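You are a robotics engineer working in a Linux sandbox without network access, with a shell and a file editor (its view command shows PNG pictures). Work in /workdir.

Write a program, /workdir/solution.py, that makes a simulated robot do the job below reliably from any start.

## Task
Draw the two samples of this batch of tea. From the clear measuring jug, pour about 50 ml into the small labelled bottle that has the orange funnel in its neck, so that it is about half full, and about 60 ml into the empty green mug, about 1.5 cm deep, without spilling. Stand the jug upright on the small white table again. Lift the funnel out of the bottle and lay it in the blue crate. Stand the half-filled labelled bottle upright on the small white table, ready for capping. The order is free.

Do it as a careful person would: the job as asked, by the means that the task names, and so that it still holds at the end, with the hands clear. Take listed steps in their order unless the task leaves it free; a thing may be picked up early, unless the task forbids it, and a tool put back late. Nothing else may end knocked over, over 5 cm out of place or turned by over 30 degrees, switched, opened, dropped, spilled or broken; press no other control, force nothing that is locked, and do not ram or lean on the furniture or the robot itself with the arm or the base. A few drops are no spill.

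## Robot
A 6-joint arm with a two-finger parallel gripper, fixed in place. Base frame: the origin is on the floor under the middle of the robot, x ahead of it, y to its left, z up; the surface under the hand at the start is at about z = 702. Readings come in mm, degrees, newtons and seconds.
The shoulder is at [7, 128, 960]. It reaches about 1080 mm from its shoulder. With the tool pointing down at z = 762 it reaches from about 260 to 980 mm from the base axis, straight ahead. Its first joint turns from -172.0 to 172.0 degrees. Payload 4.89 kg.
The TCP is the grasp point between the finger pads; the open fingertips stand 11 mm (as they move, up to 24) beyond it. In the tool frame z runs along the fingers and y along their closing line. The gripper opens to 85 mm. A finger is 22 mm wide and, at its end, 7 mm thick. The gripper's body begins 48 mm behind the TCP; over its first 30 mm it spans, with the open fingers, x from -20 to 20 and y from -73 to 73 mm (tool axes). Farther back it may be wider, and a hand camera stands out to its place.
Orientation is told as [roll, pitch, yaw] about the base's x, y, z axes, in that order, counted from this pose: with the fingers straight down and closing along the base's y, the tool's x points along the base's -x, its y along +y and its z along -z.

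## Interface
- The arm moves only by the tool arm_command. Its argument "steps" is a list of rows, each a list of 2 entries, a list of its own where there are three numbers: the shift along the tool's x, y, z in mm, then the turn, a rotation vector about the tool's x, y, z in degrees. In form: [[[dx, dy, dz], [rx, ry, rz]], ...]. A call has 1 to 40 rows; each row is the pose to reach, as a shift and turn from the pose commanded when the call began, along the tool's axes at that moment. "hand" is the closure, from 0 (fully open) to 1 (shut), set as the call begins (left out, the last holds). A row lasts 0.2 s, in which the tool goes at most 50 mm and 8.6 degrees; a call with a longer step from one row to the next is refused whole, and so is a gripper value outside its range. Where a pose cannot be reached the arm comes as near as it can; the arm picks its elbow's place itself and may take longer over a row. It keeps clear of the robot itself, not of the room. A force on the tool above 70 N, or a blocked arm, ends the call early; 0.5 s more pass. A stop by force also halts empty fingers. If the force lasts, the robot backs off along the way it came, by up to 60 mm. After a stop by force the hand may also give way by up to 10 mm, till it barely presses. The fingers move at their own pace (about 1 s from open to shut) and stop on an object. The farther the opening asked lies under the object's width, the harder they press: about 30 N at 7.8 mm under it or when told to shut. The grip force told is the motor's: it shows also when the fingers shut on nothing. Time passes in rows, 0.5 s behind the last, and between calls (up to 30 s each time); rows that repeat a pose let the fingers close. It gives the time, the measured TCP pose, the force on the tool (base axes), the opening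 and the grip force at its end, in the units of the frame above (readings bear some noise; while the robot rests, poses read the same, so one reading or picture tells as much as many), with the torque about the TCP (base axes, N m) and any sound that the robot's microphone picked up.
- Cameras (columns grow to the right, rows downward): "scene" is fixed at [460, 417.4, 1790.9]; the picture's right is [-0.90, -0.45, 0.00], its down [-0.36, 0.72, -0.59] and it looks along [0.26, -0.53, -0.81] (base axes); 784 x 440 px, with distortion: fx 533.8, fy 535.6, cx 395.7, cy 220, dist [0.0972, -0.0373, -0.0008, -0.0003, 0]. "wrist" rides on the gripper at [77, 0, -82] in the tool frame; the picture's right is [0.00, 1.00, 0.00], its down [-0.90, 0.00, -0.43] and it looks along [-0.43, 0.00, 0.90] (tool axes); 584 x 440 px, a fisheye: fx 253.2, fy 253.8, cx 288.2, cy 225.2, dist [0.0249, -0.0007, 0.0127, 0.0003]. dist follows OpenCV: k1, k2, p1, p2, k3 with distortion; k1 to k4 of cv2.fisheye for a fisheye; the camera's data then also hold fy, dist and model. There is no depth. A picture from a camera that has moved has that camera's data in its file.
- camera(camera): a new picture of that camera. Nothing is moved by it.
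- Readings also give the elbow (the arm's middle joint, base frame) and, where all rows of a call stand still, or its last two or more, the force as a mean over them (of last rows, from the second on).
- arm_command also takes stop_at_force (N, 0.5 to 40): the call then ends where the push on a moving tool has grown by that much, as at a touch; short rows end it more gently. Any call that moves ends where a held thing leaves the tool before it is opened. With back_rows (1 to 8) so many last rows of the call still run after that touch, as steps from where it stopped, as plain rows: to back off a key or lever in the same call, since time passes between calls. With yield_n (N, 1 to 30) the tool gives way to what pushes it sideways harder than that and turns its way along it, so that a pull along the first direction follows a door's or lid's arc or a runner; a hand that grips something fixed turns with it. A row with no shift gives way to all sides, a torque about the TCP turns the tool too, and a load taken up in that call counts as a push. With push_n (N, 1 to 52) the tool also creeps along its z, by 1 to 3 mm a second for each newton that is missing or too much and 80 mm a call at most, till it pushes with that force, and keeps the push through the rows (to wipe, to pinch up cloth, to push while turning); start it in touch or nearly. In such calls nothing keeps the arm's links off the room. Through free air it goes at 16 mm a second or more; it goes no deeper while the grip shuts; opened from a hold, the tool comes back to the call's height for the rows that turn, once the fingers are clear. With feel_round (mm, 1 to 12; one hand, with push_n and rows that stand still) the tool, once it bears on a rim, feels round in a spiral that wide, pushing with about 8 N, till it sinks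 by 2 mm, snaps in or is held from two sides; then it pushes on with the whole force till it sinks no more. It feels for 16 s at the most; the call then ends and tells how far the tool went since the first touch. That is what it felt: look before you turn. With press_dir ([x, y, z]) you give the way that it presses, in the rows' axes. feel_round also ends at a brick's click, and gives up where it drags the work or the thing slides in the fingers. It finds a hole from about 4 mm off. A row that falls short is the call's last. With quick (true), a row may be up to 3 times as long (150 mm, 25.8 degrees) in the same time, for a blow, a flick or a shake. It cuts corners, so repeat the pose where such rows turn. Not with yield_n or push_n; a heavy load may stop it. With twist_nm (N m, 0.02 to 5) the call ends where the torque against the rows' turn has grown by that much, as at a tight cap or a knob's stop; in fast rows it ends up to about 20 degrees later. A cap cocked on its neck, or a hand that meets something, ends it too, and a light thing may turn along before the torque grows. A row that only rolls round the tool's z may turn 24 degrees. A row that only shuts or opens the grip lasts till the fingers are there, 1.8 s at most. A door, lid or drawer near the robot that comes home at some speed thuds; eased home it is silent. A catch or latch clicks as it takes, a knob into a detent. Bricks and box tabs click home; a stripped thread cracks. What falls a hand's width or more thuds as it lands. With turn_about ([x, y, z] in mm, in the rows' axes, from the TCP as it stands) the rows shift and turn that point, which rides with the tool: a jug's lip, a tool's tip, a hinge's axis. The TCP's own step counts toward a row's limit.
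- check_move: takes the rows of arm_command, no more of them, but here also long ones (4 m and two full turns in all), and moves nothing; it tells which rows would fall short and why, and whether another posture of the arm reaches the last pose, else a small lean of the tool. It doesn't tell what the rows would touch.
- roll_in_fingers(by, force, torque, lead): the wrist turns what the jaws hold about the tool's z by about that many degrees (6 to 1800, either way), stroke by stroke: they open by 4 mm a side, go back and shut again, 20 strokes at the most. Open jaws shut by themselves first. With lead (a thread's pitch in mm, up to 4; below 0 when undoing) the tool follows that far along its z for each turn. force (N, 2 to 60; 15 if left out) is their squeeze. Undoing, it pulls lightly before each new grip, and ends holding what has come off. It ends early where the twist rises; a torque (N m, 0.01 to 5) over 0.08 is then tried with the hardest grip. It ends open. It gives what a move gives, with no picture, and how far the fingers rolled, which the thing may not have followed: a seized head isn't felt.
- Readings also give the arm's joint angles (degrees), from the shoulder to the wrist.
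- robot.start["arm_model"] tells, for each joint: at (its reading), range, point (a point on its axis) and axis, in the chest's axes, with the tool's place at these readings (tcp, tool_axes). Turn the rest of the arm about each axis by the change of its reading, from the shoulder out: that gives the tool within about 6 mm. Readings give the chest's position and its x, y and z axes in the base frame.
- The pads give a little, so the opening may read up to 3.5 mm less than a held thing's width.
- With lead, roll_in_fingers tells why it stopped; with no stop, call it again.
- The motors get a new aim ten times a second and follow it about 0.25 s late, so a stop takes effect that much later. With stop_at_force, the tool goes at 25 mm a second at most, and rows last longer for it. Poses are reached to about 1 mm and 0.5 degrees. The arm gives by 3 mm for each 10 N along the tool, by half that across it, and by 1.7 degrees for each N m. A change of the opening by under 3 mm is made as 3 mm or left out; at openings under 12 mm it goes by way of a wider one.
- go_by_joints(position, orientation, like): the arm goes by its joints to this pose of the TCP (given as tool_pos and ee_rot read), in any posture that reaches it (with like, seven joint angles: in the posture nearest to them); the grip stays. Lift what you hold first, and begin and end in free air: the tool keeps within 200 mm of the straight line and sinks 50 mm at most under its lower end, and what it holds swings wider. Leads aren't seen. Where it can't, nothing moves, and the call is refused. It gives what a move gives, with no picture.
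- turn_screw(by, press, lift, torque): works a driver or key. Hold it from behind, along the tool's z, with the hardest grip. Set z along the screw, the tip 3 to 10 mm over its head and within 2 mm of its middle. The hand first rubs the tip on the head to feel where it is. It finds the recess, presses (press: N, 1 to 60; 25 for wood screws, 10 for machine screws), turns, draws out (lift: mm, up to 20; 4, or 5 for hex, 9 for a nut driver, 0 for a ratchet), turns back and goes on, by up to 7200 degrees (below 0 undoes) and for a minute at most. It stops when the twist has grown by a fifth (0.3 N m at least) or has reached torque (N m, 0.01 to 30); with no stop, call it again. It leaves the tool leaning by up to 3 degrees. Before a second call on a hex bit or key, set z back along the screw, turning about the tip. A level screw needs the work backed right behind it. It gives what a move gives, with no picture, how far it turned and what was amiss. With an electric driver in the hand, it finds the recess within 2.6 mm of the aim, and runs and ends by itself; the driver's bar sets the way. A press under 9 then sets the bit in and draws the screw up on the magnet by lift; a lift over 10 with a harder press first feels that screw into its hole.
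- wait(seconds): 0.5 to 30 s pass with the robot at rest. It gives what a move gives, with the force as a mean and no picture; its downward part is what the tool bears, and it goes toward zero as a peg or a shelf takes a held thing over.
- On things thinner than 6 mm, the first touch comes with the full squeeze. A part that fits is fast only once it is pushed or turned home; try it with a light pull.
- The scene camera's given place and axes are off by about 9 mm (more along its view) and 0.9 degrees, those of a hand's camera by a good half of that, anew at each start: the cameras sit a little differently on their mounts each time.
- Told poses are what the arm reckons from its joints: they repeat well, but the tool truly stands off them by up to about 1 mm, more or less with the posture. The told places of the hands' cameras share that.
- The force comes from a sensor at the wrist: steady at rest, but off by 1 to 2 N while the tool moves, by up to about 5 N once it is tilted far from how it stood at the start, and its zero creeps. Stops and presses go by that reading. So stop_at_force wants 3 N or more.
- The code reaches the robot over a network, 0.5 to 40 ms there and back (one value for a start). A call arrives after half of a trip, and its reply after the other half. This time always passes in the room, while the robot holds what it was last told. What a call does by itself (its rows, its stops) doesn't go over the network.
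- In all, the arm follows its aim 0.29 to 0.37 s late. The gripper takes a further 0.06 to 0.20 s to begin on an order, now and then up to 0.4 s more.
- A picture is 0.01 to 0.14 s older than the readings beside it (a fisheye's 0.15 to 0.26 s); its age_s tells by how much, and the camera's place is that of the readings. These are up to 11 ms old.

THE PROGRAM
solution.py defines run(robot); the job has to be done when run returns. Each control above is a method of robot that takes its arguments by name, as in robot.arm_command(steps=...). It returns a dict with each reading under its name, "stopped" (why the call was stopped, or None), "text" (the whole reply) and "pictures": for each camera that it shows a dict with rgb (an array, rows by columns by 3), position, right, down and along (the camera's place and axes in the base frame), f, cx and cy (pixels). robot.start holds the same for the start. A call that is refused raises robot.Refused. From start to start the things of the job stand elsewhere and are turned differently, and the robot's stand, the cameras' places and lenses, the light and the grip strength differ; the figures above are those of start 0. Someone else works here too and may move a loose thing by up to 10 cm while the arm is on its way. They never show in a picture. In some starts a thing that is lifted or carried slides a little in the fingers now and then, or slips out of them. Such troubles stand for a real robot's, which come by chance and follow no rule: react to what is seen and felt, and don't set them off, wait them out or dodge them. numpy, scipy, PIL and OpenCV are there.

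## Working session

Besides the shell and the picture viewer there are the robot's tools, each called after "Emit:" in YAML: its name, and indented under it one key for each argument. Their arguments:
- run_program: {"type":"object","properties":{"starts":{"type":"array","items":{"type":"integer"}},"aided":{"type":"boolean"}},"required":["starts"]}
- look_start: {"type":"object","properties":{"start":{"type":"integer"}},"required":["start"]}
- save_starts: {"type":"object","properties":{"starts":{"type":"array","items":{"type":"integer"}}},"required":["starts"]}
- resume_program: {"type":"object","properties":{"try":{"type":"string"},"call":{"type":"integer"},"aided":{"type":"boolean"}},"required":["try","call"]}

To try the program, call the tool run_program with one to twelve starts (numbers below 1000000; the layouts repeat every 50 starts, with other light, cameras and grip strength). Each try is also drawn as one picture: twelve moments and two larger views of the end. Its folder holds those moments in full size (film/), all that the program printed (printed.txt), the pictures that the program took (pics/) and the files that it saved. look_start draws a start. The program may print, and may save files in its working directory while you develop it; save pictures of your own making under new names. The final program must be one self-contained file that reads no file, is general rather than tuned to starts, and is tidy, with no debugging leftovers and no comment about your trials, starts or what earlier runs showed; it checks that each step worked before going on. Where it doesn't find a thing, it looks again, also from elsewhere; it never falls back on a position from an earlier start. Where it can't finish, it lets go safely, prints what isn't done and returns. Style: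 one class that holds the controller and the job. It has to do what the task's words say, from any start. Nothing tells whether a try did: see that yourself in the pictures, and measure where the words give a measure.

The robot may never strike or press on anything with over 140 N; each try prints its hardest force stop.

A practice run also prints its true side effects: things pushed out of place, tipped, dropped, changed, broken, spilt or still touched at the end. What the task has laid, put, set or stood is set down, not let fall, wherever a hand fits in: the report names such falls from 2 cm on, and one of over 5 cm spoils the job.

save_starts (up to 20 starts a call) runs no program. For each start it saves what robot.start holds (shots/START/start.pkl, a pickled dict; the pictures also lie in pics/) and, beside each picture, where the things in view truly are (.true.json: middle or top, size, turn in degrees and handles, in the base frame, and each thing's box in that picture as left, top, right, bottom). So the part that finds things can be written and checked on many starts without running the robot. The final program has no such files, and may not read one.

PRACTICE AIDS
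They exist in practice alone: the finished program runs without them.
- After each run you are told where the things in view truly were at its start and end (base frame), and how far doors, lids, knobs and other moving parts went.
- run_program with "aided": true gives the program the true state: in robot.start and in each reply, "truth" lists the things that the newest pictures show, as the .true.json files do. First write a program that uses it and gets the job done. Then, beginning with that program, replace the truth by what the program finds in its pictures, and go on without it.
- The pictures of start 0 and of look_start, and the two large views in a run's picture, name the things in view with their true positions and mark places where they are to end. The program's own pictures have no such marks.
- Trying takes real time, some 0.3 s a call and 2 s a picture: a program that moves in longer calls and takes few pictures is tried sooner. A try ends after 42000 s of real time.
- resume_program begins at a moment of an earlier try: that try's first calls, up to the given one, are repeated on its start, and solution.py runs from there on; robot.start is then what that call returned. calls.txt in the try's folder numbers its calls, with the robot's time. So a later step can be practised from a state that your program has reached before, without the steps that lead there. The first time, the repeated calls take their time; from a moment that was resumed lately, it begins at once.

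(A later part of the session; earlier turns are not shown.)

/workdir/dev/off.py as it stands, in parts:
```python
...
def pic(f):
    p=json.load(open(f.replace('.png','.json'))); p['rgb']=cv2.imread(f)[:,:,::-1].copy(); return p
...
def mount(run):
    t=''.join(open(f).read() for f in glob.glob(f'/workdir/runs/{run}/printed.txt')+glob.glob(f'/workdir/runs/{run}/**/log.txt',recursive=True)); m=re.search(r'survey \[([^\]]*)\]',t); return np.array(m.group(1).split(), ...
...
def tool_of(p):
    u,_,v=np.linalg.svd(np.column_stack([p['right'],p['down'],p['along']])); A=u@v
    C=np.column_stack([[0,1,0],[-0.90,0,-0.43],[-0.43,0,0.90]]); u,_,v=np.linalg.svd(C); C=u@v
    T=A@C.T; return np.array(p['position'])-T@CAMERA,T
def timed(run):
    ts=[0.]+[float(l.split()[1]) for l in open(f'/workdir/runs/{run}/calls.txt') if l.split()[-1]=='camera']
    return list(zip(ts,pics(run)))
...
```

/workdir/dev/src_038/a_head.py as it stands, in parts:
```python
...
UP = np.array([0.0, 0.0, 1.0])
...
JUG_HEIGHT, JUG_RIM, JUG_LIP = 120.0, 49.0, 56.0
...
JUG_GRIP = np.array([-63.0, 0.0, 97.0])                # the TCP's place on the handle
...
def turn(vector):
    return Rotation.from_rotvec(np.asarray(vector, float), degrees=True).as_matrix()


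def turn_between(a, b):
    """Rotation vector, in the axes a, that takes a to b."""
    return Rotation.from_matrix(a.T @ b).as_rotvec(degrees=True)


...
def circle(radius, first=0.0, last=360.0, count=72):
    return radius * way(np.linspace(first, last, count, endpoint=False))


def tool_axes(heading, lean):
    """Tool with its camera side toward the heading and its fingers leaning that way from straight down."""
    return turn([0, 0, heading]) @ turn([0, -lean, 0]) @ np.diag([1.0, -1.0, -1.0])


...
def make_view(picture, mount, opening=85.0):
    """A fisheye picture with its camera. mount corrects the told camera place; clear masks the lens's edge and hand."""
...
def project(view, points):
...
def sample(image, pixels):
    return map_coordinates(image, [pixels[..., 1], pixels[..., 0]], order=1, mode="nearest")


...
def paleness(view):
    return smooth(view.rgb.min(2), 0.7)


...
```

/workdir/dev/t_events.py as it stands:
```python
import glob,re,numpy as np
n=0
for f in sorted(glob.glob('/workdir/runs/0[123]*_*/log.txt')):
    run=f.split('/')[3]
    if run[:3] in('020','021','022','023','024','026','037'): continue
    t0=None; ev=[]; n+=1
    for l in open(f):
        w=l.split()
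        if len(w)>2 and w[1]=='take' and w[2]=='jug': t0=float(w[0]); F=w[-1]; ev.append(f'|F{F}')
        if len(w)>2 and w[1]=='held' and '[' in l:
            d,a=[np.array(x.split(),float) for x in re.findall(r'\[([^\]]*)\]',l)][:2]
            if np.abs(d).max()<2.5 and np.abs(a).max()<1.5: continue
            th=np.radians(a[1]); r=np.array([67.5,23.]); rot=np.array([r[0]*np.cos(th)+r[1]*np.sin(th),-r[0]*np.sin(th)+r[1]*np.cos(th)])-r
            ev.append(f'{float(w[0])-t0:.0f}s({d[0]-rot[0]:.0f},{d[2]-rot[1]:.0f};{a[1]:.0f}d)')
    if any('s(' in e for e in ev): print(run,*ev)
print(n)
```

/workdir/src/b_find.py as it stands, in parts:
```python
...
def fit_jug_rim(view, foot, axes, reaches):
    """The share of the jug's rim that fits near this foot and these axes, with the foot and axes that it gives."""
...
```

View /tmp/a.png

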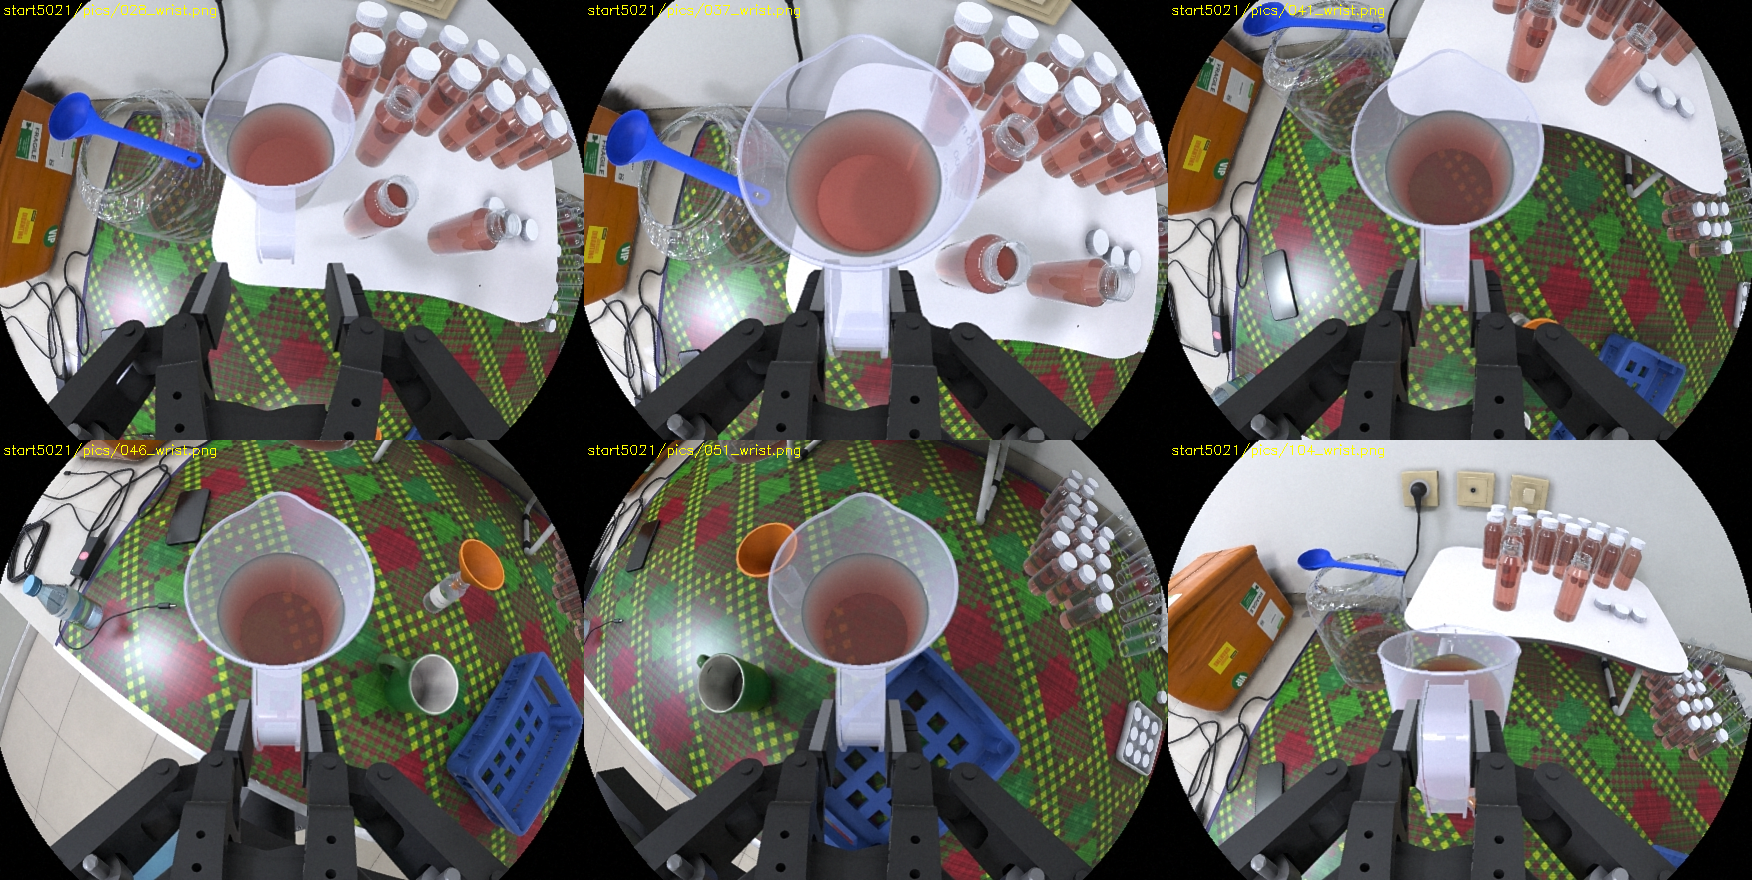

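```bash
cd /workdir && cat > dev/t_low.py <<'E'
from off import *
run=sys.argv[1]; m=mount(run)
for t,f in timed(run):
    if not float(sys.argv[2])<=t<=float(sys.argv[3]): continue
    p=pic(f); v=make_view(p,m,22.4); pos,T=tool_of(p)
    A0=tool_axes(0,35).T   # jug axes in tool frame as gripped
    axes=T@A0; foot=pos-axes@JUG_GRIP
    fits=[]
    for pitch in (0,5,-6,12,-14,20,28,36,44):
      for dz in (0,-20,-40):
        sw=turn(axes[:,1]*pitch)
        s,fo,ax=fit_jug_rim(v,pos+sw@(foot-pos)+axes[:,2]*dz,sw@axes,(12,7,3,2))
        fits.append((s,pitch,dz,(pos-fo)@ax,turn_between(axes,ax),fo[2]))
    fits.sort(key=lambda x:-x[0])
    print(t,f[-13:],'tool z %.0f lean %.0f'%(pos[2],np.degrees(np.arccos(-T[2,2]))),[(round(s,2),p_,dz) for s,p_,dz,*_ in fits[:5]],'grip in jug',fits[0][3],'swing',fits[0][4],'foot z %.0f'%fits[0][5])
E
cd dev && python3 t_low.py 039_start5021 38 165; cat ../runs/039_start5021/printed.txt | head -30
```

```text
40.6 037_wrist.png tool z 1070 lean 35 [(0.78, 0, 0), (0.78, 36, 0), (0.78, 36, -20), (0.78, 44, 0), (0.78, 5, 0)] grip in jug [-64.4   0.8  93.9] swing [-0.4  0.8 -0. ] foot z 976
45.3 041_wrist.png tool z 1072 lean 35 [(0.47, 28, -40), (0.4, 44, 0), (0.34, 20, -40), (0.33, 20, 0), (0.32, -6, 0)] grip in jug [-71.1 -18.2 186.9] swing [-17.1  -7.8   4.3] foot z 898
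53.1 046_wrist.png tool z 980 lean 35 [(0.42, 28, -40), (0.4, 44, -20), (0.38, 44, 0), (0.37, 36, 0), (0.36, 5, 0)] grip in jug [-71.6 -18.3 178.2] swing [-17.9  -4.7   4.5] foot z 811
61.2 051_wrist.png tool z 980 lean 35 [(0.45, 28, -40), (0.4, 36, 0), (0.38, 44, -20), (0.38, 44, -40), (0.37, 20, -40)] grip in jug [-75.7 -17.3 160. ] swing [-20.9   3.1   5.2] foot z 819
65.8 056_wrist.png tool z 981 lean 35 [(0.41, 36, -20), (0.38, 44, -20), (0.36, 5, 0), (0.36, 28, -40), (0.3, 36, 0)] grip in jug [-84.4  -0.3 110.2] swing [ 0.4 33.2 -0.1] foot z 842
70.9 061_wrist.png tool z 981 lean 35 [(0.42, 36, -20), (0.4, 44, 0), (0.37, 44, -40), (0.33, 28, -40), (0.32, 0, -20)] grip in jug [-85.3  -0.3 110.8] swing [ 0.4 34.3 -0.1] foot z 841
75.6 066_wrist.png tool z 981 lean 35 [(0.42, 28, -40), (0.36, 20, 0), (0.34, 20, -40), (0.33, -6, -20), (0.32, 5, 0)] grip in jug [-52.9 -24.3 189.2] swing [-24.1 -16.9   6. ] foot z 819
83.1 073_wrist.png tool z 980 lean 35 [(0.5, 28, -40), (0.34, -14, -40), (0.33, 0, -20), (0.33, -14, 0), (0.33, 12, 0)] grip in jug [-72.  -13.8 201.6] swing [-10.2  -8.1   2.5] foot z 791
87.8 078_wrist.png tool z 980 lean 35 [(0.5, 28, -40), (0.43, 36, -40), (0.42, 0, -20), (0.42, 12, 0), (0.41, -6, -20)] grip in jug [-55.1 -16.1 216.8] swing [-11.2 -18.    2.8] foot z 791
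93.9 083_wrist.png tool z 980 lean 35 [(0.42, 5, 0), (0.32, 20, 0), (0.31, -6, 0), (0.31, -6, -20), (0.3, 0, 0)] grip in jug [-62.8  -1.1 114.5] swing [ 6.9 -5.5 -0.3] foot z 874
100.9 088_wrist.png tool z 981 lean 35 [(0.33, -6, -40), (0.32, -6, -20), (0.31, 0, -20), (0.3, 5, -20), (0.29, 5, 0)] grip in jug [-60.9  10.5 117.5] swing [29.1 -4.4  1.5] foot z 879
105.7 093_wrist.png tool z 981 lean 35 [(0.49, 36, -20), (0.42, 28, -40), (0.41, 20, -40), (0.39, 12, -40), (0.34, 12, 0)] grip in jug [-76.5 -14.5 189.9] swing [-13.7  -3.2   4.5] foot z 796
114.4 098_wrist.png tool z 983 lean 35 [(0.57, 28, -20), (0.53, 36, -20), (0.43, 28, 0), (0.35, 36, 0), (0.32, -6, 0)] grip in jug [-84.7   0.6 114.7] swing [-0.2 29.9  0. ] foot z 841
126.2 104_wrist.png tool z 1086 lean 66 [(0.74, 44, -40), (0.4, 36, -20), (0.4, 44, -20), (0.35, 44, 0), (0.3, 36, 0)] grip in jug [-82.7   0.8 102.8] swing [ 0.2 57.7 -0.1] foot z 958
141.4 114_wrist.png tool z 1101 lean 80 [(0.28, 36, -40), (0.25, 44, -40), (0.24, 28, -20), (0.24, 44, -20), (0.23, 5, -40)] grip in jug [-95.1  -8.4 139.8] swing [ 4.3 35.1 -1.4] foot z 980
152.0 123_wrist.png tool z 1118 lean 80 [(0.28, 5, 0), (0.26, 28, -20), (0.26, 36, 0), (0.26, 36, -40), (0.24, 0, -40)] grip in jug [-61.4  -1.   88.3] swing [ 7.4 11.3 -0.3] foot z 1079
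161.0 132_wrist.png tool z 1122 lean 80 [(0.28, 44, -20), (0.27, 20, -20), (0.25, 28, -40), (0.23, 36, -40), (0.23, 44, 0)] grip in jug [-80.9   2.2 114.6] swing [-6.  43.6  2.4] foot z 1010
Trouble: the jug has swung in the fingers.
Trouble: the jug bears too early to be level.
Trouble: a move fell short (out of reach).
Trouble: a move fell short (out of reach).
Trouble: a move fell short (out of reach).
Trouble: a move fell short (out of reach).
Trouble: a move fell short (out of reach).
Trouble: a move fell short (out of reach).
Trouble: a move fell short (out of reach).
Trouble: a move fell short (out of reach).
Trouble: a move fell short (stopped in row 18: the arm was blocked (forearm on something outside); the commanded pose is now the measured one).
Trouble: a move fell short (out of reach).
Trouble: zero-size array to reduction operation minimum which has no identity.
Trouble: zero-size array to reduction operation minimum which has no identity.
Trouble: zero-size array to reduction operation minimum which has no identity.
Not done: pour the mug's sample; pour the bottle's sample; stand the jug on the white table; lay the funnel in the crate; stand the bottle on the white table.
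```

```bash
cd /workdir && cat > dev/t_low2.py <<'E'
from off import *
run='039_start5021'; m=mount(run); ims=[]
for n in ('041','046','056','098'):
    p=pic(f'/workdir/runs/{run}/pics/{n}_wrist.png'); v=make_view(p,m,22.4); pos,T=tool_of(p)
    axes=T@tool_axes(0,35).T
    best=[]
    for pitch in (24,28,32,36):
      for g in ((-85,0,111),(-80,0,115),(-75,0,105)):
        ax=axes@turn([0,pitch,0]); foot=pos-ax@np.array(g,float)
        s,fo,a=fit_jug_rim(v,foot,ax,(7,4,3,2)); best.append((s,fo,a))
    s,fo,a=max(best,key=lambda b:b[0]); print(n,[round(b[0],2) for b in best],(pos-fo)@a,turn_between(axes,a))
    im=cv2.resize(p['rgb'][:,:,::-1],None,fx=3,fy=3,interpolation=cv2.INTER_CUBIC)
    for q in project(v,fo+(circle(49,32,328,60)+UP*120)@a.T): cv2.circle(im,tuple(((q+.5)*3-.5).round().astype(int)),1,(0,0,255),-1)
    ims.append(im[100:1000,500:1200])
cv2.imwrite('/tmp/a.png',np.hstack(ims[:3]))
E
cd dev && python3 t_low2.py
```

```text
041 [0.36, 0.4, 0.35, 0.4, 0.42, 0.4, 0.35, 0.4, 0.42, 0.39, 0.45, 0.42] [-87.2   1.9 112.3] [-3.1 37.   1. ]
046 [0.33, 0.39, 0.39, 0.42, 0.39, 0.31, 0.39, 0.4, 0.39, 0.38, 0.21, 0.39] [-81.2   1.4 108.6] [-1.8 27.2  0.5]
056 [0.36, 0.33, 0.39, 0.35, 0.43, 0.37, 0.43, 0.19, 0.38, 0.42, 0.16, 0.44] [-83.    1.2 109.2] [-1.5 31.6  0.5]
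098 [0.38, 0.93, 0.39, 0.93, 0.93, 0.48, 0.93, 0.93, 0.93, 0.93, 0.21, 0.93] [-85.6   0.8 112.1] [ 0.2 31.5 -0. ]
```

View /tmp/a.png

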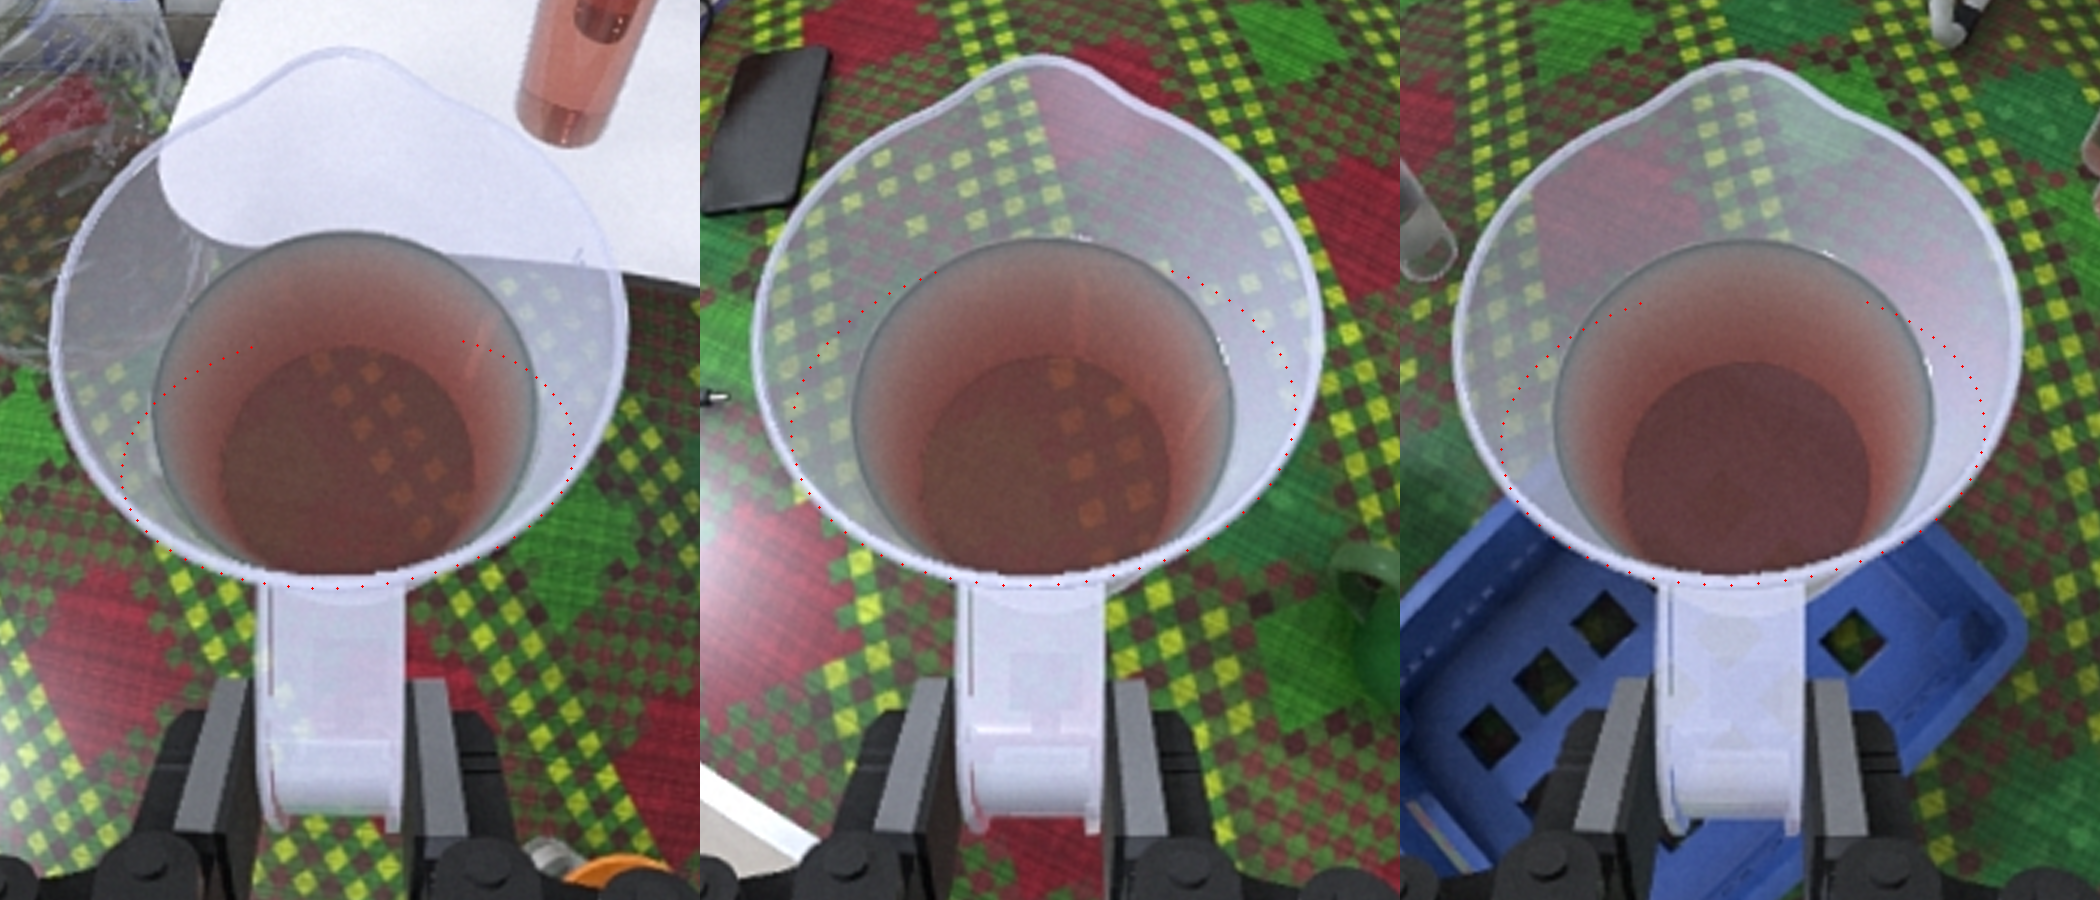

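```bash
cd /workdir && cat > dev/t_low3.py <<'E'
from off import *
def search(v,pos,T,keep=4):
    axes=T@tool_axes(0,35).T
    image=paleness(v)
    g=np.stack(np.meshgrid(np.arange(-100,-50,2.),[0.],np.arange(70,130,2.),indexing='ij'),-1).reshape(-1,1,3)
    out=circle(1.0,32,328,40); res=[]
    for pitch in np.arange(-16,76,2.):
        ax=axes@turn([0,pitch,0])
        a,b=(sample(image,project(v,pos+(out*r+UP*120-g)@ax.T)) for r in (JUG_RIM-1,JUG_RIM+2))
        sc=np.tanh((a-b)/25).mean(1); i=sc.argmax(); res.append((sc[i],pitch,g[i,0]))
    res.sort(key=lambda r:-r[0]); fits=[]
    for sc,pitch,gg in res[:keep]:
        ax=axes@turn([0,pitch,0]); s,fo,a=fit_jug_rim(v,pos-ax@gg,ax,(5,3,2)); fits.append((s,sc,(pos-fo)@a,turn_between(axes,a),fo,a))
    return max(fits,key=lambda f:f[0])
if __name__=='__main__':
  run=sys.argv[1]; m=mount(run)
  for t,f in timed(run):
    if not float(sys.argv[2])<=t<=float(sys.argv[3]): continue
    p=pic(f); v=make_view(p,m,22.4); pos,T=tool_of(p); t0=time.time()
    s,sc,g,sw,fo,a=search(v,pos,T)
    print(t,f[-13:],'lean %.0f'%np.degrees(np.arccos(-T[2,2])),'share %.2f score %.2f'%(s,sc),'grip',g,'swing',sw,'tilt %.0f foot z %.0f'%(np.degrees(np.arccos(a[2,2])),fo[2]),'%.2fs'%(time.time()-t0))
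E
cd dev && python3 t_low3.py 039_start5021 38 210; python3 t_events.py 2>&1 | tail -60
```

```text
40.6 037_wrist.png lean 35 share 0.78 score 0.65 grip [-64.4   0.8  94. ] swing [-0.4  0.8  0. ] tilt 1 foot z 976 0.30s
45.3 041_wrist.png lean 35 share 0.71 score 0.76 grip [-81.4   0.7 122.4] swing [-0.8 -1.1  0. ] tilt 1 foot z 951 0.31s
53.1 046_wrist.png lean 35 share 0.89 score 0.94 grip [-81.9   0.8 121.7] swing [ 0.3  0.5 -0. ] tilt 0 foot z 858 0.29s
61.2 051_wrist.png lean 35 share 0.88 score 0.94 grip [-81.9   0.8 121.5] swing [ 0.4  0.9 -0. ] tilt 1 foot z 857 0.29s
65.8 056_wrist.png lean 35 share 0.88 score 0.95 grip [-81.9   0.8 121.2] swing [ 0.2  1.3 -0. ] tilt 2 foot z 857 0.29s
70.9 061_wrist.png lean 35 share 0.88 score 0.94 grip [-82.    0.8 121.3] swing [ 0.2  1.7 -0. ] tilt 1 foot z 857 0.29s
75.6 066_wrist.png lean 35 share 0.87 score 0.94 grip [-82.    0.8 121.3] swing [ 0.2  1.9 -0. ] tilt 2 foot z 856 0.28s
83.1 073_wrist.png lean 35 share 0.81 score 0.85 grip [-82.4   1.  121.4] swing [ 0.5  2.5 -0. ] tilt 3 foot z 855 0.29s
87.8 078_wrist.png lean 35 share 0.68 score 0.72 grip [-82.4   0.9 121. ] swing [ 0.3  3.1 -0. ] tilt 3 foot z 855 0.29s
93.9 083_wrist.png lean 35 share 0.83 score 0.75 grip [-82.8   0.9 120.3] swing [ 0.2  3.8 -0. ] tilt 4 foot z 855 0.29s
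100.9 088_wrist.png lean 35 share 0.69 score 0.62 grip [-82.9   0.7 120.5] swing [-0.1  4.1  0. ] tilt 4 foot z 855 0.30s
105.7 093_wrist.png lean 35 share 0.86 score 0.57 grip [-83.2   1.1 119.7] swing [ 0.8  4.9 -0. ] tilt 5 foot z 854 0.30s
114.4 098_wrist.png lean 35 share 0.93 score 0.95 grip [-85.6   0.7 112.1] swing [ 0.2 31.5 -0. ] tilt 32 foot z 842 0.29s
126.2 104_wrist.png lean 66 share 0.74 score 0.72 grip [-82.7   0.8 102.8] swing [ 0.2 57.7 -0.1] tilt 26 foot z 958 0.29s
141.4 114_wrist.png lean 80 share 0.75 score 0.36 grip [-82.3   0.2  98.7] swing [-0.5 73.8  0.4] tilt 29 foot z 974 0.31s
152.0 123_wrist.png lean 80 share 0.39 score 0.36 grip [-93.6  -2.2  90.2] swing [ 1.3 65.4 -0.8] tilt 21 foot z 1000 0.33s
161.0 132_wrist.png lean 80 share 0.33 score 0.42 grip [-84.2   0.8 111. ] swing [-0.4 72.2  0.3] tilt 27 foot z 984 0.33s
170.2 141_wrist.png lean 80 share 0.33 score 0.48 grip [-83.5   1.  111.2] swing [-0.6 71.4  0.4] tilt 27 foot z 983 0.34s
178.8 150_wrist.png lean 80 share 0.33 score 0.50 grip [-83.8   1.2 111.2] swing [-0.9 71.6  0.7] tilt 27 foot z 983 0.33s
188.0 159_wrist.png lean 80 share 0.33 score 0.46 grip [-84.1   0.8 111. ] swing [-0.3 72.   0.2] tilt 27 foot z 983 0.35s
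196.5 168_wrist.png lean 80 share 0.33 score 0.38 grip [-84.    0.9 110.5] swing [-0.7 72.7  0.4] tilt 28 foot z 983 0.35s
205.7 176_wrist.png lean 80 share 0.31 score 0.49 grip [-84.2   0.9 110.5] swing [-0.5 72.7  0.4] tilt 28 foot z 982 0.33s
016_start2 |F32.4 7s(-0,2;-0d)
017_start12 |F40.3 34s(1,-2;3d) 40s(1,-1;2d)
017_start13 |F38.9 35s(1,-2;3d)
017_start14 |F28.8 7s(-2,2;-1d)
017_start3 |F31.3 7s(-1,2;-0d)
017_start6 |F27.8 7s(1,2;-0d)
017_start7 |F22.0 12s(0,-0;2d) 41s(1,-1;4d)
017_start8 |F27.1 7s(-0,4;-0d) 64s(2,-1;5d)
018_start21 |F36.8 7s(-1,2;-1d)
018_start22 |F20.8 35s(1,-2;4d) 57s(1,-1;3d)
019_start21 |F36.5 7s(-0,2;-1d)
019_start23 |F22.1 12s(1,-1;3d) 25s(1,-1;2d) 70s(1,-0;2d)
019_start24 |F23.5 7s(-1,5;-1d) 26s(1,2;-10d) 44s(-1,-1;4d) 60s(-0,-1;4d) 83s(-1,-0;4d) 123s(-0,-1;5d) |F23.4
025_start24 |F23.4 6s(-1,4;3d) 57s(1,-2;2d) 86s(-0,-1;5d) 126s(1,-2;20d)
025_start27 |F24.8 61s(1,-1;4d)
027_start17 |F32.4 6s(0,-2;4d) 13s(1,-1;5d) 24s(0,0;4d) 84s(1,-1;4d)
027_start2 |F32.2 6s(-0,2;-0d)
027_start25 |F31.0 6s(-2,3;-0d)
027_start27 |F25.4 18s(1,-1;3d) 82s(1,-1;3d)
027_start34 |F34.7 12s(1,-1;4d) 19s(0,-0;2d) 52s(1,-1;2d) 62s(0,-1;5d) 98s(-0,-1;4d)
027_start35 |F32.7 7s(-1,0;5d) 42s(2,-2;5d) 50s(0,-0;3d)
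027_start39 |F30.6 7s(-0,0;4d) 17s(0,-1;3d) 32s(0,-1;4d)
028_start1276 |F25.7 7s(-0,-10;1d) 40s(2,-1;2d) 83s(-1,0;4d)
028_start254 |F25.3 30s(1,-1;4d) 50s(0,-1;3d) 74s(1,-0;4d)
028_start356 |F28.5 7s(-1,3;-0d)
028_start458 |F24.0 72s(1,-2;3d) 78s(0,-1;4d)
028_start560 |F38.5 60s(1,-1;4d) 75s(1,-2;3d)
028_start868 |F41.3 13s(1,-1;3d)
028_start970 |F29.6 7s(-1,3;-0d)
035_start2017 |F21.8 57s(0,-1;4d)
035_start2034 |F28.5 100s(1,-1;4d)
035_start3005 |F36.9 6s(-0,2;-0d)
035_start4011 |F32.9 7s(-0,0;3d) 19s(1,-0;4d) 70s(-1,-3;7d) 84s(1,0;2d)
036_start24 |F23.1 7s(-1,5;-1d) 22s(1,-1;4d) 33s(1,0;5d) 78s(1,-0;3d)
036_start27 |F25.7 29s(1,-1;3d) 57s(1,-2;5d) 92s(1,-0;2d) 106s(1,-1;5d)
038_start5015 |F26.0 57s(0,-2;1d) 72s(1,-2;7d) 81s(1,-1;2d)
038_start5016 |F27.5 7s(-1,2;-1d)
038_start5021 |F26.9 6s(1,-14;3d) 26s(-2,0;12d) 41s(-1,-0;6d) |F28.6 64s(0,-1;2d)
038_start5025 |F20.6 6s(-1,-11;47d) 12s(-1,4;22d)
038_start5033 |F24.7 26s(2,-3;4d) 47s(0,-1;6d) 60s(-0,-1;2d)
039_start1276 |F25.1 8s(-1,1;2d) 13s(1,-1;4d) 47s(1,-1;5d) 85s(-0,-0;2d)
039_start5021 |F27.8 77s(10,-22;32d) 89s(-6,3;26d) 104s(-2,1;16d) 115s(-1,-1;5d) 168s(12,-1;1d)
039_start5025 |F20.6 83s(0,-1;2d) 96s(1,-3;8d)
93
```

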